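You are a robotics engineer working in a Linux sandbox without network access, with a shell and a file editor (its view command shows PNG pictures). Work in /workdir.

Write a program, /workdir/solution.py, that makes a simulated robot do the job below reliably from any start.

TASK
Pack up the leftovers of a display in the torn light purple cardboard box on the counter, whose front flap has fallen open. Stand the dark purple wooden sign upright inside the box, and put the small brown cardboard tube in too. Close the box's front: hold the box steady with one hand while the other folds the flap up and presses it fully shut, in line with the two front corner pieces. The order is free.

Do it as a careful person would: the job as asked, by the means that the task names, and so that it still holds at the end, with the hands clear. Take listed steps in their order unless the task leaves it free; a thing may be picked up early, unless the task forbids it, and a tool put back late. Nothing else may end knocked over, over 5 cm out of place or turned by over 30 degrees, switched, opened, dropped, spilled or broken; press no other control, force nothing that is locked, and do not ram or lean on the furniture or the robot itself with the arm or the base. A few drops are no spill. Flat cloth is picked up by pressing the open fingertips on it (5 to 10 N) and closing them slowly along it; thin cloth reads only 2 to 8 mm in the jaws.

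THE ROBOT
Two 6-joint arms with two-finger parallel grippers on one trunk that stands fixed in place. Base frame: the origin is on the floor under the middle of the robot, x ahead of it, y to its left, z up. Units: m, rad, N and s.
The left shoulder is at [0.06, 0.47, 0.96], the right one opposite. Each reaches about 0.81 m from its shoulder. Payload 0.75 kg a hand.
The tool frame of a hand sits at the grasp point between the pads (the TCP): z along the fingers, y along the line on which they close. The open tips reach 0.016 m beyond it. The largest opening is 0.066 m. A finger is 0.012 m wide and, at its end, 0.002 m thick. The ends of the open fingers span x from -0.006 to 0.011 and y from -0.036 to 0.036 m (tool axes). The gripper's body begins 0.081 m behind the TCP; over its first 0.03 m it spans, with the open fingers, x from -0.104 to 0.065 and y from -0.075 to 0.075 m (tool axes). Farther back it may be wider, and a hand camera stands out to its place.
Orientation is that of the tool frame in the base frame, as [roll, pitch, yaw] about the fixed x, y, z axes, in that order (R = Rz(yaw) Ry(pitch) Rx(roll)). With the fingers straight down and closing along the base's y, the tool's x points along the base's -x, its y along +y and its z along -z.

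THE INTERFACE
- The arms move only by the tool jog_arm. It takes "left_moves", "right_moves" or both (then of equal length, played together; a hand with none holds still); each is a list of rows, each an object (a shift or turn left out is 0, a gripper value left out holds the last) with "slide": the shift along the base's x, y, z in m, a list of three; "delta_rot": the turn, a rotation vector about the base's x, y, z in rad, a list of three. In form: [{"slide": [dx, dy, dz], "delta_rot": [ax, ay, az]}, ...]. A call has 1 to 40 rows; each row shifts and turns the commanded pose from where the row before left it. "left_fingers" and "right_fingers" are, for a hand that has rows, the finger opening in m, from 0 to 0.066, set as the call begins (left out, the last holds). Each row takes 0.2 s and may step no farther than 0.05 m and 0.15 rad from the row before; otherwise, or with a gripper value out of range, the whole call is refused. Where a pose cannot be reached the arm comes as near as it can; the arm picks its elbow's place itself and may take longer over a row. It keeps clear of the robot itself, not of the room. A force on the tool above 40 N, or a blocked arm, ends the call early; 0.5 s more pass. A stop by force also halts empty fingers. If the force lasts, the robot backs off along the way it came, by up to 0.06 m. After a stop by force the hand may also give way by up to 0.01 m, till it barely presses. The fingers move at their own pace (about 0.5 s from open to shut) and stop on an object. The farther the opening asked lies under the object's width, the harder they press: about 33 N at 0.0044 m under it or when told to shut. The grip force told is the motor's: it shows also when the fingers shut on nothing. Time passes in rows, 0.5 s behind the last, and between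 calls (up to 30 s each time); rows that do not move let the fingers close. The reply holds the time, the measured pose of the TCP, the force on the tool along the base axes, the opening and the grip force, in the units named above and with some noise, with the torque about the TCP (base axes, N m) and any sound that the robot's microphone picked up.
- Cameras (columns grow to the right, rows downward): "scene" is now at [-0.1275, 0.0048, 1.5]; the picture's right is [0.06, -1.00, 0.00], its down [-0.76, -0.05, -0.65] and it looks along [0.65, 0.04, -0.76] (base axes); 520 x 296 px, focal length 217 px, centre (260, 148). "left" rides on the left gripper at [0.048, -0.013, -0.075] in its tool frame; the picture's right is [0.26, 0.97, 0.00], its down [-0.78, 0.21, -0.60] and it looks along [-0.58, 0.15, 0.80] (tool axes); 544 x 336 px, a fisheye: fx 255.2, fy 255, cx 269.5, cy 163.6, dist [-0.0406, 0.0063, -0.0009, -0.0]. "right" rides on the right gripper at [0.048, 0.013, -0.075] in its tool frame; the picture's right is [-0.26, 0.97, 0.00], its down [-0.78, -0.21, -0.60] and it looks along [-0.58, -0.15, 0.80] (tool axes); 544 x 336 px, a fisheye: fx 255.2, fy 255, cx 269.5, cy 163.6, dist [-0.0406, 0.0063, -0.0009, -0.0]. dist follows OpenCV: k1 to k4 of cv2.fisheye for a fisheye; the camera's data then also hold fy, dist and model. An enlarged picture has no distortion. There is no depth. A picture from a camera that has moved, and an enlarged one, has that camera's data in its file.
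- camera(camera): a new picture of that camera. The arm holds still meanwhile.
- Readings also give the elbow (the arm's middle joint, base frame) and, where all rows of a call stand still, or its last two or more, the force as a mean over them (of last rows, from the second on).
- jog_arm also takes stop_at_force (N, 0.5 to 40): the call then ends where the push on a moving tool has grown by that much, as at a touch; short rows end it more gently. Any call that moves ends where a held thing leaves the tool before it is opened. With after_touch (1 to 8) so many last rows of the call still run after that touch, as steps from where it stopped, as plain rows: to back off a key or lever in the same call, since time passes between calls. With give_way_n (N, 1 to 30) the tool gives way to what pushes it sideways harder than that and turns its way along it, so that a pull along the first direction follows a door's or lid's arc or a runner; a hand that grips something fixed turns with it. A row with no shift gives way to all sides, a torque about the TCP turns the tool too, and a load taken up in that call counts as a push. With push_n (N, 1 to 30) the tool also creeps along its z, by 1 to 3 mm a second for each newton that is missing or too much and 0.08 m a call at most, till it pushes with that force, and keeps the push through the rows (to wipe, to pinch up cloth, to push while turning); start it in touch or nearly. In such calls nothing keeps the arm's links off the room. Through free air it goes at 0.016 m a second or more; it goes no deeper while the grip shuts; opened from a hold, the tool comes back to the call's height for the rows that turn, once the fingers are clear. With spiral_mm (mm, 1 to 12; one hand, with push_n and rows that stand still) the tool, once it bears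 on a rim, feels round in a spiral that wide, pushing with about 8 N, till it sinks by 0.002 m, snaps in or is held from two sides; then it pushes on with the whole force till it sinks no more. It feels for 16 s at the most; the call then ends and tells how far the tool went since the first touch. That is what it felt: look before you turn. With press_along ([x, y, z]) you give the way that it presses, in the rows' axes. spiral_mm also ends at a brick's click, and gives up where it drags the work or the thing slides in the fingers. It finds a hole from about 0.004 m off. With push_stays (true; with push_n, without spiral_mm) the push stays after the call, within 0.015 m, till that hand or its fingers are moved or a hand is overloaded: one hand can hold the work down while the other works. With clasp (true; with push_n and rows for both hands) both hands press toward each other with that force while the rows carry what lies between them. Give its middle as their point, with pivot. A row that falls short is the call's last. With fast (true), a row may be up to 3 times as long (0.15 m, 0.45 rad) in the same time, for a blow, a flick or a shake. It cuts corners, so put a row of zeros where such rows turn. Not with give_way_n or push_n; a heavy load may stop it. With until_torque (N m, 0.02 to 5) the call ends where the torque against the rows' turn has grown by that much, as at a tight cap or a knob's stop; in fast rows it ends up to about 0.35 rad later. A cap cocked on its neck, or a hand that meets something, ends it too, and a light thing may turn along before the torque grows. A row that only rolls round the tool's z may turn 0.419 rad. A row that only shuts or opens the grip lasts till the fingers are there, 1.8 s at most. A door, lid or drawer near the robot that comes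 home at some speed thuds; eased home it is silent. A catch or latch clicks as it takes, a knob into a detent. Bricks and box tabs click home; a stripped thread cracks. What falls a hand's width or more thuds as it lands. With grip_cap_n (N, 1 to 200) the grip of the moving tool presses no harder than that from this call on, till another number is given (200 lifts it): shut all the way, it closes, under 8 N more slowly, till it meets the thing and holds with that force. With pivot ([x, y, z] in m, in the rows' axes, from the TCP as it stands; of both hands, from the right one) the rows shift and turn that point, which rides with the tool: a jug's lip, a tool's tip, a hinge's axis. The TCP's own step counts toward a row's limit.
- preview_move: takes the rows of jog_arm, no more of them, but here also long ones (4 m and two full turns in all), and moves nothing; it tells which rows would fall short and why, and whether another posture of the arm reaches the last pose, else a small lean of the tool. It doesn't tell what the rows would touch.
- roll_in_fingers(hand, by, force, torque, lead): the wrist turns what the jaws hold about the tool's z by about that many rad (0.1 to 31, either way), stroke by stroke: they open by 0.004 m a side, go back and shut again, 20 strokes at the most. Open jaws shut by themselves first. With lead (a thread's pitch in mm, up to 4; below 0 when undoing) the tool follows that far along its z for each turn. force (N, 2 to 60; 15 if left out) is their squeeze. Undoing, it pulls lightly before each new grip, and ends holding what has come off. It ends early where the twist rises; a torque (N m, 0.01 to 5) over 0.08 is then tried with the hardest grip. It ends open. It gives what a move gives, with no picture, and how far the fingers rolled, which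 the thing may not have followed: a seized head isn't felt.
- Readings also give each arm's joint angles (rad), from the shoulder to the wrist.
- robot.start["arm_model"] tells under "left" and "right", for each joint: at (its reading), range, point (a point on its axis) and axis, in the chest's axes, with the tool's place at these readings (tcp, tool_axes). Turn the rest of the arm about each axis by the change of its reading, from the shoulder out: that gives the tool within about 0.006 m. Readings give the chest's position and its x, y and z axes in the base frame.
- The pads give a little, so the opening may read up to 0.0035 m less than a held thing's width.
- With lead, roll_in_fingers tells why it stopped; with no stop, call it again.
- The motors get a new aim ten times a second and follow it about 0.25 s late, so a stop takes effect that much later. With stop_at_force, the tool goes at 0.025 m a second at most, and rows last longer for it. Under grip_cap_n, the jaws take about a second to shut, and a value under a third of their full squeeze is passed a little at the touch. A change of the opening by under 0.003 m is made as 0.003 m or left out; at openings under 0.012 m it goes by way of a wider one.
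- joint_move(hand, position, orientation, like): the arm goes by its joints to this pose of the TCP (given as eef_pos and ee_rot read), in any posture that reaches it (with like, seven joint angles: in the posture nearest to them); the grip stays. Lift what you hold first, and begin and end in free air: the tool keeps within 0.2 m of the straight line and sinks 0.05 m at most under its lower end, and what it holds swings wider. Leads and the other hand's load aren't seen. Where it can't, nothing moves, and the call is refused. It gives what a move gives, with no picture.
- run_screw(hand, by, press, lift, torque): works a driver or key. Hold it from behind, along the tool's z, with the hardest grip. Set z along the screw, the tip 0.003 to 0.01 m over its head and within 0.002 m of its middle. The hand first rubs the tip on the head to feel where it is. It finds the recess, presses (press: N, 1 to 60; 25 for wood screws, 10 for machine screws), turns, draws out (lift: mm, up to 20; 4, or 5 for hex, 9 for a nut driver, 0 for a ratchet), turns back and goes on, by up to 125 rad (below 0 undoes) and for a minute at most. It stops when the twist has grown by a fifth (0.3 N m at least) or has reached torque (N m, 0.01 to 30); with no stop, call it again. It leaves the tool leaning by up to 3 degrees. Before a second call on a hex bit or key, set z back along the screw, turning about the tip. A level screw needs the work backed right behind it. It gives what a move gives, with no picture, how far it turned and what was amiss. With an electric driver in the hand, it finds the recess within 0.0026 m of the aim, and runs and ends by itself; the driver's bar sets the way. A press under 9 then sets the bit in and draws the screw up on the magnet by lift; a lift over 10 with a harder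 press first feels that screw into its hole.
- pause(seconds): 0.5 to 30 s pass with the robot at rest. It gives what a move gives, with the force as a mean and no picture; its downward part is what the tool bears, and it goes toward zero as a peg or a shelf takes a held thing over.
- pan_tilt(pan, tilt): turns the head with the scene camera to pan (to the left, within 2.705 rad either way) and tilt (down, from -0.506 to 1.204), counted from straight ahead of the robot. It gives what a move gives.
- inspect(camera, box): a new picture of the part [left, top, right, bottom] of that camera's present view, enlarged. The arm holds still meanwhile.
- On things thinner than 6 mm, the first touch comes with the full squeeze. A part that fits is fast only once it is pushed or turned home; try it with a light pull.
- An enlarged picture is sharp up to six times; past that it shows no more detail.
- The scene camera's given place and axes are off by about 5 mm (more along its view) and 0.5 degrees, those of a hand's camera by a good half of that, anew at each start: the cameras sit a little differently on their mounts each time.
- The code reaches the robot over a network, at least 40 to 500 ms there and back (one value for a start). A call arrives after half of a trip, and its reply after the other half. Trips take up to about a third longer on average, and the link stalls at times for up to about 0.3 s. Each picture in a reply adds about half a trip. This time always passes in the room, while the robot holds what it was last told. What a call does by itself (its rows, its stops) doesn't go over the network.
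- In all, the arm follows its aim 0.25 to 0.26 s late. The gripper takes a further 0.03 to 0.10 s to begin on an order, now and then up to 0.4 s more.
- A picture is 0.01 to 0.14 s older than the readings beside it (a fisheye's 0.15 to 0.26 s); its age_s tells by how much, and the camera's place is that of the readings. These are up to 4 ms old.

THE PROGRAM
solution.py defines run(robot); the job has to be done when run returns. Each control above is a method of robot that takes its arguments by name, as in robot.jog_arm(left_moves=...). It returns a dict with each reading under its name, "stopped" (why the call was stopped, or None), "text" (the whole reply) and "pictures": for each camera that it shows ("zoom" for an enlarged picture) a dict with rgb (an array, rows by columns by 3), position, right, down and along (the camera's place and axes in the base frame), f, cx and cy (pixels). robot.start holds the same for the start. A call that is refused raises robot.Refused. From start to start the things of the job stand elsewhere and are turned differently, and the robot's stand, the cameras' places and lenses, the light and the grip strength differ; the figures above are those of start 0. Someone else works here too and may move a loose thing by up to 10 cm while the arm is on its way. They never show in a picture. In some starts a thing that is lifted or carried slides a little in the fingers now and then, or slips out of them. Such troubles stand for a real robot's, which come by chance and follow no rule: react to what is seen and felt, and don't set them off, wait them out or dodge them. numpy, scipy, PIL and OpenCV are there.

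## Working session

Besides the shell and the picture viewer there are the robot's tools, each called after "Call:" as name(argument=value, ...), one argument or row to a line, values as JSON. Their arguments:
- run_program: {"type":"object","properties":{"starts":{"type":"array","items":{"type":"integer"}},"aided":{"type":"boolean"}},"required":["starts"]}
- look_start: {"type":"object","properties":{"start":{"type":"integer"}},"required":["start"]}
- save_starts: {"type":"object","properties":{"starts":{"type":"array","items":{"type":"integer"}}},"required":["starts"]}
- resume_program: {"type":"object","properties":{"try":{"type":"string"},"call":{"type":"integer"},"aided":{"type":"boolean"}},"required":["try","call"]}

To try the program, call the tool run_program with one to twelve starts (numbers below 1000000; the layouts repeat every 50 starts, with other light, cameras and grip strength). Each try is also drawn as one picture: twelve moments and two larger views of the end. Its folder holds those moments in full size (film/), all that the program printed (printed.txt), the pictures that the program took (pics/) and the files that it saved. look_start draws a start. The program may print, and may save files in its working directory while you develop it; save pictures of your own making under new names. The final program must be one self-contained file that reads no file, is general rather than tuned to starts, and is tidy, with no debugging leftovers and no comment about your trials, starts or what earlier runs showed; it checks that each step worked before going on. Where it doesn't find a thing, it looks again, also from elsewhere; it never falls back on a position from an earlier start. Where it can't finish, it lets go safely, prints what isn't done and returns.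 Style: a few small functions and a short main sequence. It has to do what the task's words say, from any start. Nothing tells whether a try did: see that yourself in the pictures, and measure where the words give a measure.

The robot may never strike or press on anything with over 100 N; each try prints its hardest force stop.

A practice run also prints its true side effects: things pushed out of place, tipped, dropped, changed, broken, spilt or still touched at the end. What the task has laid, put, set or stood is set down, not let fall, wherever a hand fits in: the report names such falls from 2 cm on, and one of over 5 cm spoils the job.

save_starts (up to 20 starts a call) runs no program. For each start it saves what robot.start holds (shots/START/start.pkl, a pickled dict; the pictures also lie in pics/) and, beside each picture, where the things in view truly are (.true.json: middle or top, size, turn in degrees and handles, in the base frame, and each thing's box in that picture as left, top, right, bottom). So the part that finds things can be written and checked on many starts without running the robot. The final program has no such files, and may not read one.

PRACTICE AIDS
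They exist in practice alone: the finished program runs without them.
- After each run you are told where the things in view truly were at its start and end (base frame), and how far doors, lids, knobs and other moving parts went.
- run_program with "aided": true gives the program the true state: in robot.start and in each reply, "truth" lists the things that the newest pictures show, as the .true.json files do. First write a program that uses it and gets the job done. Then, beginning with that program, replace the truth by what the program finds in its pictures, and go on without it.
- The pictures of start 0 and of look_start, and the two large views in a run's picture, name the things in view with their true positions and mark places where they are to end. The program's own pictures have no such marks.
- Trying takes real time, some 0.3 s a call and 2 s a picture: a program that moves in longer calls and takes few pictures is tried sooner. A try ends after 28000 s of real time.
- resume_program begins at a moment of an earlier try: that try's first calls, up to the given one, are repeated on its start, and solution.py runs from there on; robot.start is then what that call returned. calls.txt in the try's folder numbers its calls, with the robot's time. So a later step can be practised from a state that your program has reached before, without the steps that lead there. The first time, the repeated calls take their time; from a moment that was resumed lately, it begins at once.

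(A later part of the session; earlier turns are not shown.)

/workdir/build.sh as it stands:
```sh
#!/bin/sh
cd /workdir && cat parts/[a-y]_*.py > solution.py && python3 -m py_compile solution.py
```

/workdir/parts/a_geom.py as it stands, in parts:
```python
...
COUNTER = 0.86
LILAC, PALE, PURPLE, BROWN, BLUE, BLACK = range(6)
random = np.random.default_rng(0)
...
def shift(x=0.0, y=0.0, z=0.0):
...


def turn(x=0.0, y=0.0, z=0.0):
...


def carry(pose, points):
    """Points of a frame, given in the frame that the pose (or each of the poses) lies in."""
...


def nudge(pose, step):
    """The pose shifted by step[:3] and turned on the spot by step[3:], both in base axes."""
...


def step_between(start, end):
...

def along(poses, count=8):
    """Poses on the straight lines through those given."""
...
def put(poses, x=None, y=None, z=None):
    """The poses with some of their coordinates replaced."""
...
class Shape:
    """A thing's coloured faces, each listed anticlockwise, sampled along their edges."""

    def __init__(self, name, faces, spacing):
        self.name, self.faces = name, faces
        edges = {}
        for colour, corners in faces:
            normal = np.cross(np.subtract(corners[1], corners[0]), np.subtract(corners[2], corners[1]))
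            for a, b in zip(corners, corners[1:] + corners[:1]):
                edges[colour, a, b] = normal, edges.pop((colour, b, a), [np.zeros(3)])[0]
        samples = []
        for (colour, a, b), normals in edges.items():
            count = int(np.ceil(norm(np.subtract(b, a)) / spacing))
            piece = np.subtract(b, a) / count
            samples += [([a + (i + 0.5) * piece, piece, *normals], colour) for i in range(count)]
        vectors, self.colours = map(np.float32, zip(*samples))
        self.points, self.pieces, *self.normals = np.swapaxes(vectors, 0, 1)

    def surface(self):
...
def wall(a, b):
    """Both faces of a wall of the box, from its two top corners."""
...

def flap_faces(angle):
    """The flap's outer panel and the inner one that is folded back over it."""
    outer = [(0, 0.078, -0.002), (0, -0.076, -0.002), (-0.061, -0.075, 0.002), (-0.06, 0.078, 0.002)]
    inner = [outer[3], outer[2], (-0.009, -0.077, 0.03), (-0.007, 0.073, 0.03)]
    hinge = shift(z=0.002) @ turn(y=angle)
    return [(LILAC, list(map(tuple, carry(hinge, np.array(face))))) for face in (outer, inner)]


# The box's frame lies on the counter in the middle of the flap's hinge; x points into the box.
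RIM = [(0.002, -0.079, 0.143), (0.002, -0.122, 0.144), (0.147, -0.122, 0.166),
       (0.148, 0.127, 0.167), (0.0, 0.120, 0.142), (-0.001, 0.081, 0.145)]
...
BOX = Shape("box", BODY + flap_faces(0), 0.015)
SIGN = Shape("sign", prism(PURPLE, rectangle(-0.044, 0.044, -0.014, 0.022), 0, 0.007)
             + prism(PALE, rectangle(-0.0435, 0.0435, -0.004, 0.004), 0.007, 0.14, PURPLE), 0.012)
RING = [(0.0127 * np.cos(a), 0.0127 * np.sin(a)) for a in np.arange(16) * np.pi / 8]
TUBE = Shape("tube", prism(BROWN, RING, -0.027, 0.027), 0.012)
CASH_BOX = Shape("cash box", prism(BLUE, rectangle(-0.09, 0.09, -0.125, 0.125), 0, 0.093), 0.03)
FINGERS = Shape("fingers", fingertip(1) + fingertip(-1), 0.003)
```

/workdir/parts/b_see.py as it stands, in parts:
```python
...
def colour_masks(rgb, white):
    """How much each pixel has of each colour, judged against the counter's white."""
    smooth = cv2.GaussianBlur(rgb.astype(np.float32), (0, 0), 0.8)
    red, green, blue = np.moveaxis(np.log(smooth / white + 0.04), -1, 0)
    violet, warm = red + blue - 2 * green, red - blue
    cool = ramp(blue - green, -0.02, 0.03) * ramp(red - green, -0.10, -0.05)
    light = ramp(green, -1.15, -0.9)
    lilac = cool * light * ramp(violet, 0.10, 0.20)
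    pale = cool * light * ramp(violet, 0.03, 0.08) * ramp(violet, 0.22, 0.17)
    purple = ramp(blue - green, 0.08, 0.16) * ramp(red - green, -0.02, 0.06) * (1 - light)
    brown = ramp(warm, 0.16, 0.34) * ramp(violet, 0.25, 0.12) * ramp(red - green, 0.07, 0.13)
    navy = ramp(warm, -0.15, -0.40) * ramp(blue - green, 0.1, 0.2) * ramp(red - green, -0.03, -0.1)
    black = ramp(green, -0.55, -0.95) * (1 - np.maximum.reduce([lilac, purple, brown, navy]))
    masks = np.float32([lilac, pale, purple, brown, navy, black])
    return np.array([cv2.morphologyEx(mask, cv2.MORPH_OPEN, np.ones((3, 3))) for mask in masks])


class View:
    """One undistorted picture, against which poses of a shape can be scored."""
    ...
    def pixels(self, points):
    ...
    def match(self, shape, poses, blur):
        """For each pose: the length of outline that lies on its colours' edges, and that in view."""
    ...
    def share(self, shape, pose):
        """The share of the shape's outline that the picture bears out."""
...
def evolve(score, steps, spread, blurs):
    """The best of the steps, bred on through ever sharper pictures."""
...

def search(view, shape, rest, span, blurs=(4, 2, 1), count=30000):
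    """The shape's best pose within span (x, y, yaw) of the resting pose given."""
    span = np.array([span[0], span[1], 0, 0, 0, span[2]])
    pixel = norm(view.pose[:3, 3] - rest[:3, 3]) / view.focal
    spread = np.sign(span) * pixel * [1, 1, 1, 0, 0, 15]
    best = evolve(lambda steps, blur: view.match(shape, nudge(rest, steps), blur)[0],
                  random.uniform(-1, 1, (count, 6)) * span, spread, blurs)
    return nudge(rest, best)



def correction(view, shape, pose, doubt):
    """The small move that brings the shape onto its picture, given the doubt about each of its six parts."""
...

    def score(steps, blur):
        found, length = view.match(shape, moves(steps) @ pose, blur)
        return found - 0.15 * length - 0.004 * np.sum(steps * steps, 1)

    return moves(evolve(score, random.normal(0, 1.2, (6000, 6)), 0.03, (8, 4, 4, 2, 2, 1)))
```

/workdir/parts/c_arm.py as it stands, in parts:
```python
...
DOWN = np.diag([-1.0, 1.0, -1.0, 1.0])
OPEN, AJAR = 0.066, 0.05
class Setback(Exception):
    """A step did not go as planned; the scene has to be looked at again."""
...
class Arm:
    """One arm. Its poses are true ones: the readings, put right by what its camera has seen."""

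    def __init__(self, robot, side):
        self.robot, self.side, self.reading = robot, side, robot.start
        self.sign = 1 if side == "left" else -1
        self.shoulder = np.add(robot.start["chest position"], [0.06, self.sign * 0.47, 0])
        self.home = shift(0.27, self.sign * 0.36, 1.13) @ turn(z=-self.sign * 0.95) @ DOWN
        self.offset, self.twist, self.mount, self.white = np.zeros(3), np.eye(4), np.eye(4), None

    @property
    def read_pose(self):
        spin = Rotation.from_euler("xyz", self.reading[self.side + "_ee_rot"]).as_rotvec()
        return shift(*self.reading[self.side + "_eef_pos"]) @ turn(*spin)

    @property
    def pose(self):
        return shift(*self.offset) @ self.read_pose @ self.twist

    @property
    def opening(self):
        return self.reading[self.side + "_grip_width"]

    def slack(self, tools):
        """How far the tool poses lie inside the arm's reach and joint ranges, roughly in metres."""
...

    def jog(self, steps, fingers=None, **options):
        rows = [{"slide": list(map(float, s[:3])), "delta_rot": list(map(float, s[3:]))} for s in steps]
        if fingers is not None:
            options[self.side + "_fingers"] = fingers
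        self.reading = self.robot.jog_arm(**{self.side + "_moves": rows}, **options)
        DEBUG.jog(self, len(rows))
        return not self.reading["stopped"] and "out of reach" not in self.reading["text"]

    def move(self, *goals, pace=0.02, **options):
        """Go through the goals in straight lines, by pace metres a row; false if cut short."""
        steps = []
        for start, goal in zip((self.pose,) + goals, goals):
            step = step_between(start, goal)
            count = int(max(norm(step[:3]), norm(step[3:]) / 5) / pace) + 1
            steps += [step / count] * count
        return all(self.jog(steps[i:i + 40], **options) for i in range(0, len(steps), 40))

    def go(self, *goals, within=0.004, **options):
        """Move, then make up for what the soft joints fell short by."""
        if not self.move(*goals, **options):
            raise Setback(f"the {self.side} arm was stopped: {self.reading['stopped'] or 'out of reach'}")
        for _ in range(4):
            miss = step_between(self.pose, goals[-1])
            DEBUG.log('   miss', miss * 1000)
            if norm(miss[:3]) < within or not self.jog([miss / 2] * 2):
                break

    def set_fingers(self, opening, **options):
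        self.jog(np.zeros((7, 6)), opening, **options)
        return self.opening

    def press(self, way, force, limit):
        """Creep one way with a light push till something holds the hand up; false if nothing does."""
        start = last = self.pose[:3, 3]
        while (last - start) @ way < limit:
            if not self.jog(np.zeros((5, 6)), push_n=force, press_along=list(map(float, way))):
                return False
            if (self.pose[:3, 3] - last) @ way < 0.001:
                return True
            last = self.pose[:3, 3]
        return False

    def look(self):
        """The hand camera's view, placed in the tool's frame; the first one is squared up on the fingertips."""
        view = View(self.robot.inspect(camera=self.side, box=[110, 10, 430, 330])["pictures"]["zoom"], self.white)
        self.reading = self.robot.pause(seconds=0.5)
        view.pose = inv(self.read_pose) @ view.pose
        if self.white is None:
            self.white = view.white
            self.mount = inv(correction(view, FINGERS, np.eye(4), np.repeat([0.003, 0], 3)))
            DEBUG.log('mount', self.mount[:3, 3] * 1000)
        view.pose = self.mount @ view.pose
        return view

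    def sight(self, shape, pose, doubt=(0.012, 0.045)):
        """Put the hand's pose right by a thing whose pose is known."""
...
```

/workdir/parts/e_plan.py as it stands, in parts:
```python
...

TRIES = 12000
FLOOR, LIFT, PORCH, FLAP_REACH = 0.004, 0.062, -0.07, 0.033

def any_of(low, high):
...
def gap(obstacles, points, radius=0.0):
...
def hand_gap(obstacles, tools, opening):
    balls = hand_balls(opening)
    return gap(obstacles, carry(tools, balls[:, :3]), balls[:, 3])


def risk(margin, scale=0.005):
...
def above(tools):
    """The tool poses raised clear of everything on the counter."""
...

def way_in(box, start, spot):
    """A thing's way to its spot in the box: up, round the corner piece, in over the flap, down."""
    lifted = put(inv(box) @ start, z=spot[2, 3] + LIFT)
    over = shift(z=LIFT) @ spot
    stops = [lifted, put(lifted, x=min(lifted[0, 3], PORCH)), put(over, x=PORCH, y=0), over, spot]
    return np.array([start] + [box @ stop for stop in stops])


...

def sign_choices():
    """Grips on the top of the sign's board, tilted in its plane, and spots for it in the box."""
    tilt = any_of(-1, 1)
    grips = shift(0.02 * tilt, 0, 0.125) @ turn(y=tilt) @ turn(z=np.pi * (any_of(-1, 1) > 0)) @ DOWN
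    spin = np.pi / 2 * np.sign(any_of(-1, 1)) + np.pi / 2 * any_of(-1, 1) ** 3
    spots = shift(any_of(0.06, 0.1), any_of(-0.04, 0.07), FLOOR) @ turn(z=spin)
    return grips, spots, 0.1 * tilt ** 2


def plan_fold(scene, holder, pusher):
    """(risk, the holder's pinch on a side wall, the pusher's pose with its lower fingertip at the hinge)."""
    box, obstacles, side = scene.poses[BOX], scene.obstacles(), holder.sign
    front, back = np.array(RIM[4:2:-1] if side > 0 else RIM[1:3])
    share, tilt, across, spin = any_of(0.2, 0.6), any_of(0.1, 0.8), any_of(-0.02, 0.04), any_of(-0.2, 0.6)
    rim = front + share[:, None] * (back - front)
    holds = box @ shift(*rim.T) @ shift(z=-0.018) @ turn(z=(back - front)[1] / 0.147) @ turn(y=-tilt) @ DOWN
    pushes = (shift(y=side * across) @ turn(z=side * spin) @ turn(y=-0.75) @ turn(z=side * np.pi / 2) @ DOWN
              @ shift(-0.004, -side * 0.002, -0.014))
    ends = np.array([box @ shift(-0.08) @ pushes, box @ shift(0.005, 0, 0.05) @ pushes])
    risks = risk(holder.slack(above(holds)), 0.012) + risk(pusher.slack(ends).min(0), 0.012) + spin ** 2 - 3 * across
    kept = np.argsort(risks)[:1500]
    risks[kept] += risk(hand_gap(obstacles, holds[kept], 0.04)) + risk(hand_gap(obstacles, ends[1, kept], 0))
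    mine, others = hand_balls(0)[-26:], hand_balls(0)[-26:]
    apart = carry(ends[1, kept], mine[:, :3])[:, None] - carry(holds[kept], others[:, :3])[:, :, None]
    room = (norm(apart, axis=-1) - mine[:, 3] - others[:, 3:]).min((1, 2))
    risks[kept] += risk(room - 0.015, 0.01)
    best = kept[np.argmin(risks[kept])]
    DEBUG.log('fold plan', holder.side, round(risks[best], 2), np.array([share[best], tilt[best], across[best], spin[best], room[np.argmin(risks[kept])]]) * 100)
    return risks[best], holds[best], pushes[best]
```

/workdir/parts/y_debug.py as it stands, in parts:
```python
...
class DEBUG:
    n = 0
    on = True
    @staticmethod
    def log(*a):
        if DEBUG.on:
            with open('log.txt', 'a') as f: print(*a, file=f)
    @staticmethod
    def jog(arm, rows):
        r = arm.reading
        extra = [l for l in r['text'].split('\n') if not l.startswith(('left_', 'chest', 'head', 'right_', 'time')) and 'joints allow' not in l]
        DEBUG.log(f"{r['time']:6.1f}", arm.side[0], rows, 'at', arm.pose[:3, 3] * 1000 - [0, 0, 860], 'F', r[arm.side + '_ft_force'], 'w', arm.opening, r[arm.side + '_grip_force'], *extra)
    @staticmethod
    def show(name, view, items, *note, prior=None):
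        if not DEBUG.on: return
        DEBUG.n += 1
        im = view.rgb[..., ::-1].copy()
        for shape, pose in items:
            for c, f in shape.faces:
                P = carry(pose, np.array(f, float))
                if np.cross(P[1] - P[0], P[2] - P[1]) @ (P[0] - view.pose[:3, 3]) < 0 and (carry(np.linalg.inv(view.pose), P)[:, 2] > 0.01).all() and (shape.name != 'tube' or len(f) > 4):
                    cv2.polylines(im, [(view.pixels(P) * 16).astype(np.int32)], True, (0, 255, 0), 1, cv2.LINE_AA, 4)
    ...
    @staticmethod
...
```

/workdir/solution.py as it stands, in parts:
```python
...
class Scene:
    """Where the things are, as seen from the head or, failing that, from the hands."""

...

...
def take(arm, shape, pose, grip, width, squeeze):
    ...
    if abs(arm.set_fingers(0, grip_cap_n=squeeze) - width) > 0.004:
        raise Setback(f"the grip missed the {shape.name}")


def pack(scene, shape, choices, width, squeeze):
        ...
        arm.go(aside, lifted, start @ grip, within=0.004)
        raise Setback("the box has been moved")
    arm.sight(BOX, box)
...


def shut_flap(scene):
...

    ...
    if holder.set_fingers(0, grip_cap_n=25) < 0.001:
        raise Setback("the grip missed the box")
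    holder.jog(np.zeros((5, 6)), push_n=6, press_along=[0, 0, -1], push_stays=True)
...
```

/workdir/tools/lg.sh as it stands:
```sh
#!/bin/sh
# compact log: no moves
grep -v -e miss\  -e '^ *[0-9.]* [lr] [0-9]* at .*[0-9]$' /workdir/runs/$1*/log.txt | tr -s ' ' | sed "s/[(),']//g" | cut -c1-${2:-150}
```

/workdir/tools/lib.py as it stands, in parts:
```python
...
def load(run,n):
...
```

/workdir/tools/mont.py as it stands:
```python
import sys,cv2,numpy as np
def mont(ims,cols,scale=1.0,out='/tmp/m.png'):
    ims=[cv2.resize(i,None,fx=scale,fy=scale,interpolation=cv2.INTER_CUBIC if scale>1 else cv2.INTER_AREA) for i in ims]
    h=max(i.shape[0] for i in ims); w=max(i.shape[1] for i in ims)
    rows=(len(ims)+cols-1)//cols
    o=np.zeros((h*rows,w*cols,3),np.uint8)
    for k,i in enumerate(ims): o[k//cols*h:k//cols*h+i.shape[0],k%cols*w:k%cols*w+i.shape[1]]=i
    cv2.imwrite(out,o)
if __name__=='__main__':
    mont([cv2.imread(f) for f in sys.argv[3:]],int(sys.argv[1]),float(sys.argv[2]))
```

```bash
cd /workdir && tools/lg.sh 015 | tail -n +10
```

```text
PIC 6 sight_right [box 0.54 1.24] [ 3.7 6.1 0.9 1.1 -4.5 1.6]
PIC 7 sight_left [box 0.43 1.56] [-3.6 5.3 -6.1 0.2 1.5 3.3]
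 landed tip [-75.3 -29.6 -2.1] [-0.8 -5.6 6.5] right [7.3 5.5 15.6] [[0.419 -0.069 0.864] -98.0 0.3]
 slide tip [-75.3 -29.9 0.1] [-6.9 15.2 7.3] right [7.1 5.1 15.1] [[0.419 -0.069 0.864] -98.0 0.3]
 slide tip [-70.1 -29.9 0.1] [-8.1 18.3 5.2] right [4.4 4.1 11.1] [[0.419 -0.069 0.864] -98.0 0.3]
 slide tip [-64.1 -29.6 -0.1] [-8.3 18.2 6.4] right [6.4 4.3 14.8] [[0.419 -0.069 0.864] -98.0 0.3]
 slide tip [-61.5 -31.6 -0.3] [-7.6 17.4 6.5] right [6.7 5.2 14.5] [[0.42 -0.069 0.864] -98.0 0.3]
PIC 8 butted []
 rise tip [-61. -30.3 -0.3] [-6.1 12.6 0.6] right [5.6 3.7 13.7] [[0.42 -0.069 0.864] -99.0 0.3]
 rise tip [-60.7 -28. -0.2] [-4.9 9.8 -4.1] right [6.2 4.6 13.2] [[0.421 -0.069 0.864] -99.0 0.2]
 rise tip [-58.9 -28. 3.2] [-3.1 4.1 -0.1] right [5.6 5.1 13.7] [[0.421 -0.069 0.864] -99.0 0.9]
 rise tip [-57.8 -27.7 5.9] [-6.6 3.8 -7.2] right [6.2 3.9 13.4] [[0.421 -0.07 0.864] -99.0 4.0]
 rise tip [-55.2 -27.9 15. ] [-5.8 2.9 -7.2] right [7.5 3.1 15.0] [[0.422 -0.07 0.864] -99.0 13.5]
 rise tip [-50.7 -28.1 26.2] [-4.9 4.4 -6.4] right [6.8 4.2 14.7] [[0.422 -0.07 0.864] -99.0 25.6]
PIC 9 risen []
 off tip [-69.1 -26.8 38.4] [4.1 -23.5 -3.1] right [8.0 6.1 13.2] [[0.422 -0.07 0.864] -99.0 28.7]
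 down tip [-74.2 -29.7 11.7] [-1.2 13.6 1.5] right [7.6 4.6 14.3] [[0.422 -0.07 0.864] -99.0 28.7]
 arc tip [-46.6 -31.6 12. ] [-4.8 19.1 2.0] right [8.3 4.1 13.9] [[0.422 -0.07 0.864] -99.0 31.5]
 arc tip [-31.9 -28.1 15.7] [-3.4 7.1 -0.6] right [8.2 4.9 13.5] [[0.422 -0.07 0.864] -99.0 50.0]
 arc tip [-27.3 -31.3 25.8] [-2.6 9.3 -4.2] right [6.9 4.9 15.1] [[0.422 -0.07 0.864] -99.0 58.3]
 arc tip [-14.4 -29.5 33.7] [-2.1 5.6 -4.5] right [8.4 4.7 14.3] [[0.422 -0.07 0.864] -99.0 75.4]
 press1 tip [-10.3 -29.2 37. ] [-1.8 6.5 -3.8] right [7.7 4.6 13.8] [[0.422 -0.07 0.864] -99.0 82.7]
 199.6 l 4 at [332.7 -88. 51.5] F [-4.9 9.6 -3.5] w 0.0 25.8 heard: thud
 press1 tip [ -6.9 -30.2 39.9] [-4.9 9.6 -3.5] right [8.3 4.3 14.1] [[0.422 -0.07 0.864] -99.0 88.0]
 press1 tip [ -6.9 -31.7 41.5] [-7.0 13.9 -0.4] right [8.8 4.4 13.3] [[0.422 -0.07 0.864] -99.0 88.0]
 press2 tip [ -6.9 -32.3 42. ] [-7.0 15.8 -0.1] right [7.3 3.9 14.1] [[0.422 -0.07 0.864] -99.0 88.0]
 press4 tip [ -6.6 -34.6 44.9] [-10.5 16.8 -1.7] right [8.7 4.1 12.7] [[0.423 -0.07 0.864] -99.0 88.0]
PIC 10 pressed []
 back tip [-79.2 -30.6 39.5] [3.8 -16.2 -5.3] right [8.3 4.9 14.1] [[0.423 -0.07 0.864] -99.0 88.0]
PIC 11 back [box 0.04 0.52]
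PIC 12 confirm [box 0.36 1.87] [357.3 -58.3 860. ] -6.333488092244894
```

```bash
cd /workdir && python3 - <<'EOF'
exec(open('/workdir/tools/lib.py').read())
a,_=load('015_start9',12);b,_=load('012_start9',15);c,_=load('015_start9',11);d,_=load('012_start9',14)
print(a.rgb.shape)
f=lambda v:cv2.resize(v.rgb[:,110:410,::-1],(544,544),interpolation=cv2.INTER_CUBIC)
cv2.imwrite('/tmp/m.png',np.vstack([np.hstack([f(a),f(b)]),np.hstack([c.rgb[:330,:,::-1],d.rgb[:330,:,::-1]])]))
EOF
```

```text
(296, 520, 3)
```

View /tmp/m.png

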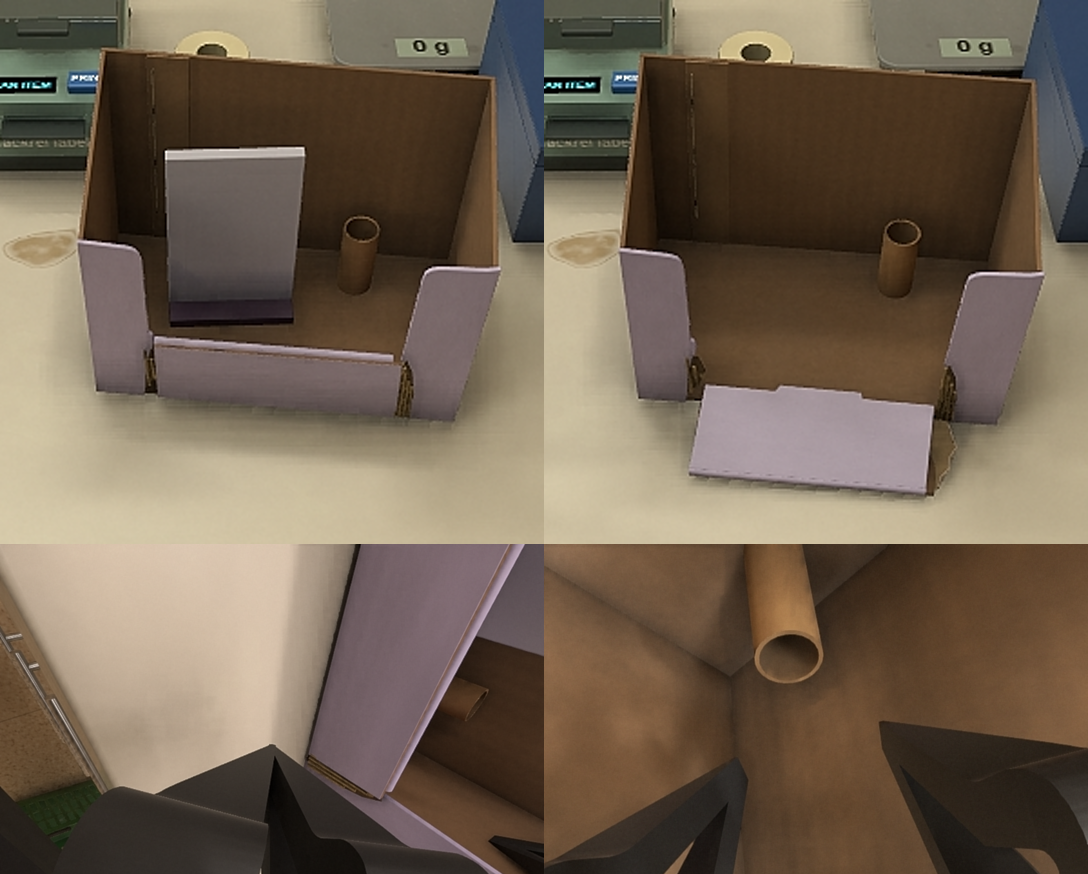

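```bash
cd /workdir && python3 - <<'EOF'
s=open('parts/a_geom.py').read()
a=s.index("def flap_faces"); b=s.index("# The box's frame")
s=s[:a]+'''def hinge(angle):
    return shift(z=0.002) @ turn(y=angle)


def box_with_flap(angle):
    flap = [(colour, list(map(tuple, carry(hinge(angle), np.array(face))))) for colour, face in FLAP.faces]
    return Shape("box", BOX.faces + flap, 0.015)


'''+s[b:]
a=s.index("BODY = "); b=s.index("SIGN = Shape")
s=s[:a]+'''WALLS = [face for a, b in zip(RIM, RIM[1:]) for face in wall(a, b)]
BOX = Shape("box", WALLS + [(BROWN, [(*a[:2], 0) for a in RIM])], 0.015)
FOLDS = [(0.0, -0.002), (-0.061, -0.001), (-0.061, 0.004), (-0.008, 0.03)]
FLAP = Shape("flap", [(LILAC, [(x, 0.076, z), (x, -0.076, z), (u, -0.076, w), (u, 0.076, w)])
                      for (x, z), (u, w) in zip(FOLDS, FOLDS[1:])], 0.015)
'''+s[b:]
s=s.replace('''CASH_BOX =''','''BORE = Shape("tube", [(SHADE, [(0.85 * x, 0.85 * y, 0.027) for x, y in RING])], 0.012)
CASH_BOX =''').replace("BLUE, BLACK = range(6)","BLUE, BLACK, SHADE = range(7)")
open('parts/a_geom.py','w').write(s)

s=open('parts/b_see.py').read()
s=s.replace('''    masks = np.float32([lilac, pale, purple, brown, navy, black])
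    return np.array([cv2.morphologyEx(mask, cv2.MORPH_OPEN, np.ones((3, 3))) for mask in masks])''','''    masks = np.float32([lilac, pale, purple, brown, navy, black])
    return np.float32([cv2.morphologyEx(mask, cv2.MORPH_OPEN, np.ones((3, 3))) for mask in masks] + [-2 * red])''')
s=s.replace('''def search(view, shape, rest, span, blurs=(4, 2, 1), count=30000):''','''def search(view, shape, rest, span, possible=lambda poses: True):''')
s=s.replace('''    best = evolve(lambda steps, blur: view.match(shape, nudge(rest, steps), blur)[0],
                  random.uniform(-1, 1, (count, 6)) * span, spread, blurs)
    return nudge(rest, best)
''','''
    def score(steps, blur):
        poses = nudge(rest, steps)
        return view.match(shape, poses, blur)[0] * possible(poses) * np.all(abs(steps) <= 1.3 * span, 1)

    return nudge(rest, evolve(score, random.uniform(-1, 1, (int(1.5e5 * span[1]), 6)) * span, spread, (4, 2, 1)))
''')
open('parts/b_see.py','w').write(s)

s=open('parts/c_arm.py').read()
s=s.replace('''        self.offset, self.twist, self.mount, self.white = np.zeros(3), np.eye(4), np.eye(4), None
''','''        self.offset, self.twist, self.mount = np.zeros(3), np.eye(4), np.eye(4)
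        self.white, self.trail = None, []
''')
a=s.index("    def jog("); b=s.index("    def look(")
s=s[:a]+'''    def jog(self, steps, fingers=None, **options):
        rows = [{"slide": list(map(float, s[:3])), "delta_rot": list(map(float, s[3:]))} for s in steps]
        if fingers is not None:
            options[self.side + "_fingers"] = fingers
        self.reading = self.robot.jog_arm(**{self.side + "_moves": rows}, **options)
        DEBUG.jog(self, len(rows))
        if self.reading["stopped"]:
            raise Setback(f"the {self.side} arm was stopped: {self.reading['stopped']}")

    def go(self, *goals, within=0.004, pace=0.02, fingers=None):
        """Go through the goals in straight lines, then make up for what the soft joints fell short by."""
        for start, goal in zip((self.pose,) + goals, goals):
            step = step_between(start, goal)
            count = min(int(max(norm(step[:3]), norm(step[3:]) / 5) / pace) + 1, 40)
            self.trail.append(start)
            self.jog([step / count] * count, fingers)
        for _ in range(5):
            miss = step_between(self.pose, goals[-1])
            DEBUG.log('   miss', miss * 1000)
            if max(norm(miss[:3]), norm(miss[3:]) / 10) < within:
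                return
            self.jog([miss / 2 * min(1, 0.1 / norm(miss))] * 2)
        if norm(miss[:3]) > 0.008 + within:
            raise Setback(f"the {self.side} hand did not get there")

    def set_fingers(self, opening, **options):
        self.jog(np.zeros((7, 6)), opening, **options)
        return self.opening

    def push(self, way, force, slide=(0, 0, 0), rows=5, **options):
        """Push one way for some rows while sliding along another; tell how far the hand went."""
        start = self.pose[:3, 3]
        self.jog([np.r_[slide, 0, 0, 0] / rows] * rows, push_n=force, press_along=list(map(float, way)), **options)
        return self.pose[:3, 3] - start

    def touch(self, way, force, limit):
        """Creep one way with a light push till something holds the hand up."""
        start = self.pose[:3, 3]
        self.push(way, force)
        while self.push(way, force) @ way > 0.001:
            if (self.pose[:3, 3] - start) @ way > limit:
                raise Setback(f"the {self.side} hand met nothing")

'''+s[b:]
open('parts/c_arm.py','w').write(s)
EOF
cat > parts/d_scene.py <<'EOF'


# ---------------------------------------------------------------- the scene

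FLOOR, SHUT = 0.004, np.radians(88)


def within_walls(box, points, margin=0.0):
    return np.all(abs(carry(inv(box), points) - [0.074, 0, 0.08]) < np.add([0.074, 0.12, 0.085], margin), -1)


class Scene:
    """Where the things are, as seen from the head or, failing that, from the hands."""

    def __init__(self, robot, arms):
        self.robot, self.arms, self.poses = robot, arms, {}
        self.flap_angle, self.tube_spot, self.overview = 0.0, None, None
        robot.pan_tilt(pan=0, tilt=0.9)
        self.wide = None

    def zoom(self, pose, radius):
        middle = self.wide.pixels(pose[None, :3, 3])[0]
        half = np.array([1.75, 1]) * self.wide.focal * radius / norm(pose[:3, 3] - self.wide.pose[:3, 3])
        corners = np.clip([middle - half, middle + half], 0, self.wide.rgb.shape[1::-1])
        picture = self.robot.inspect(camera="scene", box=[int(c) for c in corners.flat])["pictures"]["zoom"]
        return View(picture, self.wide.white)

    def close_up(self, shape, pose):
        return self.zoom(pose @ shift(*shape.points.mean(0)), 0.055 + np.ptp(shape.points, axis=0).max() / 2)

    def confirm(self, shape, pose, span=(0.015, 0.015, 0.3)):
        """The thing's pose if a close look finds it about the pose given, else None."""
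        view = self.close_up(shape, pose)
        pose = search(view, shape, pose, span)
        DEBUG.show('confirm', view, [(shape, pose)], pose[:3, 3] * 1000, round(np.degrees(np.arctan2(pose[1, 0], pose[0, 0]))))
        return pose if view.share(shape, pose) > shape.least_share else None

    def views(self):
        yield self.overview
        for arm in self.arms:
            view = arm.look()
            view.pose = arm.pose @ view.pose
            yield view

    def find(self, shape, rests, span, views, possible=lambda view, poses: True):
        """Look for the thing in each of its resting poses, within span (x, y, yaw), and note where it is."""
        self.poses.pop(shape, None)
        for view in views:
            for rest in rests:
                guess = search(view, shape, rest, span, lambda poses: possible(view, poses))
                DEBUG.log('guess', shape.name, guess[:3, 3] * 1000, round(view.share(shape, guess), 2))
                pose = self.confirm(shape, guess) if view.share(shape, guess) > shape.least_share / 2 else None
                if pose is None and view.share(shape, guess) > shape.least_share + 0.1:
                    pose = guess
                if pose is not None:
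                    self.poses[shape] = pose
                    return pose

    def find_box(self):
        self.wide = self.wide or View(self.robot.camera(camera="scene")["pictures"]["scene"])
        self.overview = self.zoom(shift(0.4, -0.03, 0.9), 0.29)
        box = self.find(BOX, [shift(0.38, -0.05, COUNTER)], (0.18, 0.25, 0.7), self.views())
        if box is None:
            raise Setback("the box was not found")
        self.poses[FLAP] = box @ hinge(self.flap_angle)
        return box

    def measure_flap(self, view, box):
        angles = np.radians(np.arange(0, 95.0))
        self.flap_angle = angles[np.argmax(view.match(FLAP, box @ hinge(angles), 2)[0])]
        DEBUG.show('flap', view, [(FLAP, box @ hinge(self.flap_angle))], round(np.degrees(self.flap_angle)))
        return self.flap_angle

    def in_the_open(self, view, poses):
        """Whether the poses lie clear of the box and of all that it hides in this view."""
        rays = np.linspace(poses[:, :3, 3], view.pose[:3, 3], 40)
        return ~within_walls(self.poses[BOX], rays, 0.008).any(0)

    def survey(self):
        box = self.find_box()
        self.poses[FLAP] = box @ hinge(self.measure_flap(self.close_up(BOX, box), box))
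        for arm in self.arms:
            if arm.white is None:
                arm.sight(box_with_flap(self.flap_angle), box, (0.007, 0.06))
        self.find(CASH_BOX, [shift(0.6, -0.38, COUNTER)], (0.15, 0.15, 0.2), [self.overview])
        self.find(SIGN, [shift(0.38, 0.1, COUNTER)], (0.2, 0.35, np.pi), self.views())
        rests = [shift(0.4, -0.2, COUNTER + 0.027), shift(0.4, -0.2, COUNTER + 0.0127) @ turn(y=np.pi / 2)]
        if self.tube_spot is None:
            self.find(TUBE, rests, (0.2, 0.35, np.pi), self.views(), self.in_the_open)
        elif self.find(TUBE, rests, (0.2, 0.35, np.pi), [self.overview], self.in_the_open) is None:
            self.poses[TUBE] = box @ self.tube_spot

    def is_packed(self, shape):
        return {shape, BOX} <= self.poses.keys() and within_walls(self.poses[BOX], self.poses[shape][None, :3, 3])[0]

    def obstacles(self, without=None):
        points = np.vstack([carry(pose, shape.surface()) for shape, pose in self.poses.items() if shape is not without])
        return cKDTree(points[points[:, 2] > COUNTER + 0.003], compact_nodes=False, balanced_tree=False)
EOF
python3 - <<'EOF'
s=open('/workdir/parts/a_geom.py').read()
s=s.replace('''def __init__(self, name, faces, spacing):
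        self.name, self.faces = name, faces''','''def __init__(self, name, faces, spacing, least_share=0.3):
        self.name, self.faces, self.least_share = name, faces, least_share''').replace("-0.027, 0.027), 0.012)","-0.027, 0.027), 0.012, 0.55)")
open('/workdir/parts/a_geom.py','w').write(s)
s=open('/workdir/parts/e_plan.py').read()
s=s.replace("TRIES = 12000\nFLOOR, LIFT, PORCH, FLAP_REACH = 0.004, 0.062, -0.07, 0.033","CHOICES = 30000\nPORCH, FLAP_REACH = -0.07, 0.033").replace("TRIES","CHOICES")
s=s.replace('''    return gap(obstacles, carry(tools, balls[:, :3]), balls[:, 3])
''','''    centres = carry(tools, balls[:, :3])
    return np.minimum(gap(obstacles, centres, balls[:, 3]), (centres[..., 2] - balls[:, 3]).min(-1) - COUNTER + 0.005)
''')
a=s.index("def way_in"); b=s.index("def plan_fold")
s=s[:a]+'''def way_in(box, start, spot, lift):
    """A thing's way to its spot in the box: up, round the corner piece, in over the flap, down."""
    lifted, over = inv(box) @ start, shift(z=lift) @ spot
    lifted[2, 3] = max(lifted[2, 3], spot[2, 3] + 0.025)
    stops = [lifted, put(lifted, x=min(lifted[0, 3], PORCH)), put(over, x=PORCH, y=0), over, spot]
    return np.array([start] + [box @ stop for stop in stops])


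def plan_carry(scene, arm, shape, start, grips, spots, lifts, dislike):
    """Of the choices of a grip and a spot in the box, the one with the most room: (risk, grip, the tool's way)."""
    box, obstacles = scene.poses[BOX], scene.obstacles(without=shape)
    ends = np.array([start @ grips, box @ spots @ grips])
    risks = dislike + risk(carry(spots, shape.points)[..., 0].min(1) - FLAP_REACH)
    first = risks + risk(arm.slack(above(ends)), 0.012).sum(0)
    kept = np.argsort(first)[:3000]
    first[kept] += risk(hand_gap(obstacles, ends[:, kept], AJAR)).sum(0)
    first[kept] += risk(gap(obstacles, carry(box @ spots[kept], shape.points)))
    plans = []
    for i in kept[np.argsort(first[kept])[:80]]:
        way = way_in(box, start, spots[i], lifts[i])
        tools = way @ grips[i]
        back = [tools[4], tools[3], above(tools[3]), arm.home]
        path = along([arm.pose, above(tools[0]), *tools, *back], 6).reshape(3, -1, 4, 4)
        gaps = np.r_[hand_gap(obstacles, path, AJAR).min(1), gap(obstacles, carry(along(way[1:]), shape.points)).min()]
        plans.append((risks[i] + risk(gaps).sum() + risk(arm.slack(path).min(1), 0.012).sum(), grips[i], tools))
        DEBUG.plan(len(plans), plans[-1], gaps, arm.slack(path).min(1), spots[i], shape, arm)
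    return min(plans, key=lambda plan: plan[0])


def tube_choices(pose):
    """Grips on the tube and spots to stand it at the back of the box, the farther right the better."""
    if pose[2, 2] > 0.5:
        tilt, around = any_of(0.3, 0.9), turn(z=any_of(-np.pi, np.pi))
    else:
        tilt, around = any_of(0.8, 1.0), shift(x=-0.003) @ turn(x=np.pi * (any_of(-1, 1) > 0))
    grips = around @ shift(z=0.01) @ turn(y=-tilt) @ DOWN @ shift(x=-0.003)
    spots = shift(any_of(0.11, 0.12), any_of(-0.06, -0.01), FLOOR + 0.027) @ turn(z=any_of(-np.pi, np.pi))
    ahead = (spots @ grips)[:, 0, 2] / np.sin(tilt)
    return grips, spots, 0.035 + 0.05 * tilt, 0.3 * tilt ** 2 + 8 * (spots[:, 1, 3] + 0.06) + 9 * (ahead < 0.7)


def sign_choices(pose):
    """Grips on the top of the sign's board, tilted in its plane, and spots for it in the box."""
    tilt = any_of(-1, 1)
    grips = shift(0.02 * tilt, 0, 0.125) @ turn(y=tilt) @ turn(z=np.pi * (any_of(-1, 1) > 0)) @ DOWN
    spin = np.pi / 2 * np.sign(any_of(-1, 1)) + np.pi / 2 * any_of(-1, 1) ** 3
    spots = shift(any_of(0.06, 0.1), any_of(-0.04, 0.07), FLOOR) @ turn(z=spin)
    return grips, spots, any_of(0.05, 0.06), 0.1 * tilt ** 2


'''+s[b:]
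open('/workdir/parts/e_plan.py','w').write(s)
EOF
echo done
```

```text
done
```

```bash
cd /workdir && cat > parts/f_steps.py <<'EOF'


# ---------------------------------------------------------------- packing

UP = np.array([0.0, 0.0, 1.0])
CLOSE = (0.005, 0.02)
GRASPS = {TUBE: (0.0245, 10), SIGN: (0.0075, 200)}  # width in the jaws, squeeze


def holds(arm, shape):
    return abs(arm.opening - GRASPS[shape][0]) < 0.004


def take(arm, shape, pose, grip):
    tool = pose @ grip
    arm.go(above(tool @ shift(z=-0.065)), tool @ shift(z=-0.065), within=0.008, fingers=OPEN)
    arm.sight(shape, pose)
    arm.go(tool @ shift(z=-0.04), fingers=AJAR)
    arm.sight(shape, pose, CLOSE)
    arm.go(tool @ shift(z=-0.03), tool, within=0.003, pace=0.01)
    DEBUG.truth(arm)
    arm.set_fingers(0, grip_cap_n=GRASPS[shape][1])
    DEBUG.truth(arm)
    if not holds(arm, shape):
        raise Setback(f"the grip missed the {shape.name}")


def present_grip(scene, arm, shape, grip):
    """The grip as it is now: the sign, which has to land upright, is checked for having slid."""
    if not holds(arm, shape):
        raise Setback(f"the {shape.name} slipped out")
    if shape is not SIGN:
        return grip
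    view = scene.close_up(SIGN, arm.pose @ inv(grip))
    view.pose = inv(arm.pose) @ view.pose
    held = correction(view, SIGN, inv(grip), np.array([0.008, 0.002, 0.008, 0.01, 0.12, 0.02])) @ inv(grip)
    DEBUG.show('held', view, [(SIGN, held)], step_between(np.eye(4), held @ grip) * [1e3, 1e3, 1e3, 57, 57, 57], prior=inv(grip))
    return inv(held) if view.share(SIGN, held) > SIGN.least_share else grip


def carry_in(scene, arm, shape, grip, choices):
    """Carry the held thing into the box and stand it on the floor; give the hand's way back out."""
    def way():
        return plan_carry(scene, arm, shape, arm.pose @ inv(grip), np.tile(grip, (CHOICES, 1, 1)), *choices[1:])[2]

    arm.go(shift(z=0.025) @ arm.pose, within=0.01, pace=0.01)
    scene.follow_box()
    arm.go(*way()[2:4], within=0.008)
    while scene.follow_box():
        arm.go(*way()[2:4], within=0.008)
    arm.sight(scene.outline, scene.poses[BOX])
    DEBUG.truth(arm)
    grip = present_grip(scene, arm, shape, grip)
    porch, over, spot = way()[3:] @ inv(grip)
    if shape is TUBE:
        scene.tube_spot = inv(scene.poses[BOX]) @ spot
    arm.go(porch @ grip, over @ grip)
    if shape is SIGN:
        arm.sight(scene.outline, scene.poses[BOX], CLOSE)
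    grip = present_grip(scene, arm, shape, grip)
    arm.go(shift(z=0.04) @ spot @ grip, shift(z=0.008) @ spot @ grip, pace=0.01)
    DEBUG.truth(arm)
    arm.touch(-UP, 2, 0.03)
    DEBUG.log('touched at', step_between(spot @ grip, arm.pose) * 1000)
    if (arm.pose @ inv(grip) - spot)[2, 3] > 0.015:
        raise Setback(f"the {shape.name} did not reach the floor")
    return over @ grip, porch @ grip


def pack(scene, shape):
    if shape not in scene.poses:
        raise Setback(f"the {shape.name} was not found")
    start = scene.poses[shape]
    choices = tube_choices(start) if shape is TUBE else sign_choices()
    plans = {arm: plan_carry(scene, arm, shape, start, *choices) for arm in scene.arms}
    arm = min(plans, key=lambda arm: plans[arm][0])
    take(arm, shape, start, plans[arm][1])
    arm.trail.clear()
    try:
        over, porch = carry_in(scene, arm, shape, plans[arm][1], choices)
    except Setback:
        if holds(arm, shape):
            arm.go(arm.pose, *arm.trail[:0:-1], within=0.008)
            arm.touch(-UP, 3, 0.06)
        raise
    arm.set_fingers(AJAR)
    arm.go(over, within=0.008, pace=0.01)
    arm.go(porch, above(porch), arm.home, within=0.02)


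# ---------------------------------------------------------------- shutting the flap

def hold_box(scene, arm, hold):
    """Pinch the top of a side wall and lean on it lightly."""
    box = scene.poses[BOX]
    arm.go(shift(*box[:3, :2] @ [-0.12, -arm.sign * 0.05]) @ above(hold), within=0.01, fingers=OPEN)
    arm.sight(scene.outline, box)
    arm.go(above(hold), fingers=0.04)
    if scene.follow_box():
        raise Setback("the box has been moved")
    arm.go(hold, within=0.002, pace=0.01)
    if not 0.001 < arm.set_fingers(0, grip_cap_n=25) < 0.006:
        raise Setback("the grip missed the box")
    arm.push(-UP, 6, push_stays=True)


def raise_edge(arm, box, tip):
    """Slide the fingertips along the counter up to the flap's edge and lift it off the counter."""
    inward = box[:3, 0]
    arm.go(box @ shift(-0.074, 0, 0.01) @ tip)
    arm.touch(-UP, 1.5, 0.03)
    DEBUG.tip('landed', arm, box, tip)
    arm.offset[2] -= (arm.pose @ inv(tip))[2, 3] - COUNTER
    for _ in range(9):
        gone = arm.push(-UP, 1, 0.004 * inward, rows=2) @ inward
        place = (inv(box) @ arm.pose @ inv(tip))[0, 3]
        if place > -0.06 or (place > -0.068 and gone < 0.0015):
            break
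    DEBUG.tip('slid', arm, box, tip)
    for _ in range(10):
        if (arm.pose @ inv(tip))[2, 3] < COUNTER + 0.024:
            arm.push(inward, 2, 0.009 * UP, rows=3)
    DEBUG.tip('risen', arm, box, tip)
    arm.go(shift(*0.01 * UP - 0.02 * inward) @ arm.pose, within=0.006)


def shut_flap(scene):
    box = scene.poses[BOX]
    plans = {pair: plan_fold(scene, *pair) for pair in (scene.arms, scene.arms[::-1])}
    holder, pusher = min(plans, key=lambda pair: plans[pair][0])
    _, hold, tip = plans[holder, pusher]

    def arc(angle, radius):
        return box @ shift(-radius * np.cos(angle), 0, radius * np.sin(angle)) @ tip

    hold_box(scene, holder, hold)
    lookout = box @ shift(-0.09, pusher.sign * 0.1, 0.08) @ tip
    pusher.go(above(lookout), lookout, within=0.01, fingers=OPEN)
    pusher.sight(scene.outline, box)
    pusher.go(arc(0.5, 0.1), within=0.01, fingers=0)
    if scene.flap_angle < 0.4:
        raise_edge(pusher, box, tip)
    pusher.go(arc(0.15, 0.08), within=0.003)
    DEBUG.tip('down', pusher, box, tip)
    if scene.measure_flap(pusher.look(), inv(pusher.pose) @ box) < 0.3:
        raise Setback("the flap did not come up")
    for angle in (0.3, 0.6, 0.9, 1.2):
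        pusher.go(arc(angle, 0.042), within=0.02, pace=0.005)
    pusher.touch(box[:3, 0], 1.5, 0.03)
    DEBUG.tip('touched', pusher, box, tip)
    pusher.push(box[:3, 0], 4)
    DEBUG.tip('pressed', pusher, box, tip)
    pusher.go(arc(0.5, 0.09), above(arc(0.5, 0.1)), pusher.home, within=0.02)
    holder.set_fingers(0.04)
    holder.go(above(hold), holder.home, within=0.02)


# ---------------------------------------------------------------- the job

def withdraw(arm):
    """Let go and bring the hand home, out of the head camera's way."""
    if arm.opening < 0.035:
        arm.set_fingers(arm.opening + 0.025)
    if arm.pose[2, 3] < COUNTER + 0.2:
        arm.go(put(arm.pose @ shift(z=-0.03), z=COUNTER + 0.22), arm.home, within=0.02)
    arm.go(arm.home, within=0.02, fingers=OPEN)


def run(robot):
    arms = Arm(robot, "left"), Arm(robot, "right")
    scene = Scene(robot, arms)
    steps = {"the tube is not in the box": (lambda: scene.is_packed(TUBE), lambda: pack(scene, TUBE)),
             "the sign does not stand in the box": (lambda: scene.is_packed(SIGN), lambda: pack(scene, SIGN)),
             "the flap is not shut": (lambda: scene.flap_angle > SHUT - 0.1, lambda: shut_flap(scene))}
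    undone, tried = list(steps), []
    for _ in range(14):
        try:
            for arm in arms:
                withdraw(arm)
            scene.survey()
            DEBUG.truth(arm)
            undone = [name for name in steps if not steps[name][0]()]
            due = [name for name in undone if tried.count(name) < 4]
            if not due:
                break
            tried.append(due[0])
            DEBUG.log('STEP', due[0])
            steps[due[0]][1]()
        except (Setback, robot.Refused) as setback:
            print("Setback:", setback)
            DEBUG.log('SETBACK', setback)
    if undone:
        print("Not done:", "; ".join(undone))
EOF
python3 - <<'EOF'
s=open('/workdir/parts/d_scene.py').read()
s=s.replace('''        self.poses[FLAP] = box @ hinge(self.flap_angle)
        return box
''','''        self.poses[FLAP] = box @ hinge(self.flap_angle)
        if self.tube_spot is not None:
            self.poses[TUBE] = box @ self.tube_spot
        return box

    def follow_box(self):
        """Whether the box has been moved; if so it is found anew."""
        seen = self.confirm(BOX, self.poses[BOX])
        moved = seen is None or norm(step_between(seen, self.poses[BOX]) * [1, 1, 1, 0, 0, 0.15]) > 0.008
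        if moved:
            self.find_box()
        return moved
''')
s=s.replace('''    def zoom(self''','''    @property
    def outline(self):
        return box_with_flap(self.flap_angle)

    def zoom(self''').replace("arm.sight(box_with_flap(self.flap_angle)","arm.sight(self.outline")
s=s.replace("            self.poses[TUBE] = box @ self.tube_spot\n\n    def is_packed","            self.poses[TUBE] = box @ self.tube_spot\n            self.confirm(BORE, self.poses[TUBE], (0.02, 0.02, 0))\n\n    def is_packed")
open('/workdir/parts/d_scene.py','w').write(s)
s=open('/workdir/parts/e_plan.py').read()
s=s.replace("def sign_choices(pose)","def sign_choices()")
s=s.replace('''        back = [tools[4], tools[3], above(tools[3]), arm.home]
        path = along([arm.pose, above(tools[0]), *tools, *back], 6)''','''        near = tools[0] @ shift(z=-0.065)
        stops = [arm.pose, above(near), near, *tools, tools[4], tools[3], above(tools[3]), arm.home]
        path = along(stops, 6)''')
s=s.replace("risk(arm.slack(above(ends)), 0.012)","risk(arm.slack(shift(z=0.05) @ ends), 0.012)")
open('/workdir/parts/e_plan.py','w').write(s)
s=open('/workdir/parts/y_debug.py').read()
s=s[:s.index("    @staticmethod\n    def truth")]
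s+='''    last = {}
    @staticmethod
    def state(arm):
        now = {t['name'][-4:]: t.get('now') if 'now' in t else (t.get('top') or t.get('centre'), t.get('yaw'), t.get('tilt', '')) for t in arm.reading.get('truth', []) if any(n in t['name'] for n in ('torn', 'desk sign', 'core')) and not ('box' == t['name'][-3:] and 'top' not in t)}
        new = {k: v for k, v in now.items() if DEBUG.last.get(k) != v}
        DEBUG.last.update(now)
        return new
    @staticmethod
    def truth(arm):
        new = DEBUG.state(arm)
        if new: DEBUG.log('   TRUTH', new)
    @staticmethod
    def tip(name, arm, box, tip):
        DEBUG.log('TIP', name, (inv(box) @ arm.pose @ inv(tip))[:3, 3] * 1000, DEBUG.state(arm))
    @staticmethod
    def plan(n, plan, gaps, slack, spot, shape, arm):
        if n == 1 or plan[0] < DEBUG.best[0]: DEBUG.best = (round(plan[0], 2), np.minimum(gaps * 1000, 99).astype(int), (slack * 1000).astype(int), (spot[:2, 3] * 1000).astype(int), int(np.degrees(np.arccos(abs(plan[1][2, 2])))))
        if n == 80: DEBUG.log('PLAN', shape.name, arm.side, *DEBUG.best)
'''
open('/workdir/parts/y_debug.py','w').write(s)
EOF
./build.sh
```

```text
(no output)
```

Call:
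run_program(
  starts=[0],
  aided=true,
)

```text
start 0: the program ran to its end; ended at 242 s after 162 calls; force stops 0; side effects: none; picture: runs/016_start0/film.png
truly, at the start (base frame, m): desk sign middle [0.253, 0.204, 0.93], turned 178.0 degrees; torn display box top [0.423, -0.078, 0.864], turned -102.0 degrees; spent label core middle [0.293, -0.289, 0.887], turned -118.0 degrees; torn display box middle [0.421, -0.078, 0.945], turned -102.0 degrees; torn box flap middle [0.317, -0.065, 0.869], turned to 0.3 degrees (shut 88.0, open 0.0); cash box key middle [0.522, -0.38, 0.946], turned to 0.0 degrees (shut 0.0, open 90.0); price checker switch middle [0.506, 0.438, 0.899], turned to 12.0 degrees (shut -12.0, open 12.0); void key middle [0.506, 0.36, 0.898], slid to -0.0 (shut 0.0, open 0.003); cash box lid middle [0.587, -0.38, 0.95], turned to -0.0 degrees (shut 0.0, open 105.0); clear key middle [0.506, 0.3, 0.898], slid to -0.0 (shut 0.0, open 0.003); mint swirl lid middle [0.55, 0.565, 0.883], turned -90.0 degrees; cash box middle [0.59, -0.38, 0.897], turned -90.0 degrees; lemon swirl lid middle [0.55, 0.64, 0.883], turned -90.0 degrees; lemon lip balm tester middle [0.55, 0.64, 0.866], turned -90.0 degrees
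truly, at the end (base frame, m): desk sign middle [0.455, -0.045, 0.934], turned 165.0 degrees; torn display box top [0.428, -0.074, 0.864], turned -102.0 degrees; spent label core middle [0.454, -0.129, 0.892], turned 83.0 degrees; torn display box middle [0.427, -0.073, 0.945], turned -102.0 degrees; torn box flap middle [0.358, -0.066, 0.894], turned to 88.0 degrees (shut 88.0, open 0.0); void key middle [0.506, 0.36, 0.898], slid to -0.0 (shut 0.0, open 0.003); clear key middle [0.506, 0.3, 0.898], slid to -0.0 (shut 0.0, open 0.003); price checker switch middle [0.506, 0.438, 0.899], turned to 12.0 degrees (shut -12.0, open 12.0); cash box lid middle [0.587, -0.38, 0.95], turned to -0.0 degrees (shut 0.0, open 105.0); cash box middle [0.59, -0.38, 0.897], turned -90.0 degrees; mint swirl lid middle [0.55, 0.565, 0.883], turned -90.0 degrees
truly, parts that move: torn box flap turns from 88 (shut) to 0 (open) degrees: 0.3 at the start, 0.2 to 88 on the way, 88 at the end; cash box key turns from 0 (shut) to 90 (open) degrees: 0 at the start, 0 to 0 on the way, 0 at the end; price checker switch turns from -12 (shut) to 12 (open) degrees: 12 at the start, 12 to 12 on the way, 12 at the end; void key slides from 0 (shut) to 3 (open) mm: -0 at the start, -0 to -0 on the way, -0 at the end; cash box lid turns from 0 (shut) to 105 (open) degrees: -0 at the start, -0 to -0 on the way, -0 at the end; clear key slides from 0 (shut) to 3 (open) mm: -0 at the start, -0 to -0 on the way, -0 at the end; top supply chest drawer slides from 0 (shut) to 615 (open) mm: 0 at the start, 0 to 0 on the way, 0 at the end; second supply chest drawer slides from 0 (shut) to 615 (open) mm: 0 at the start, 0 to 0 on the way, 0 at the end
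```

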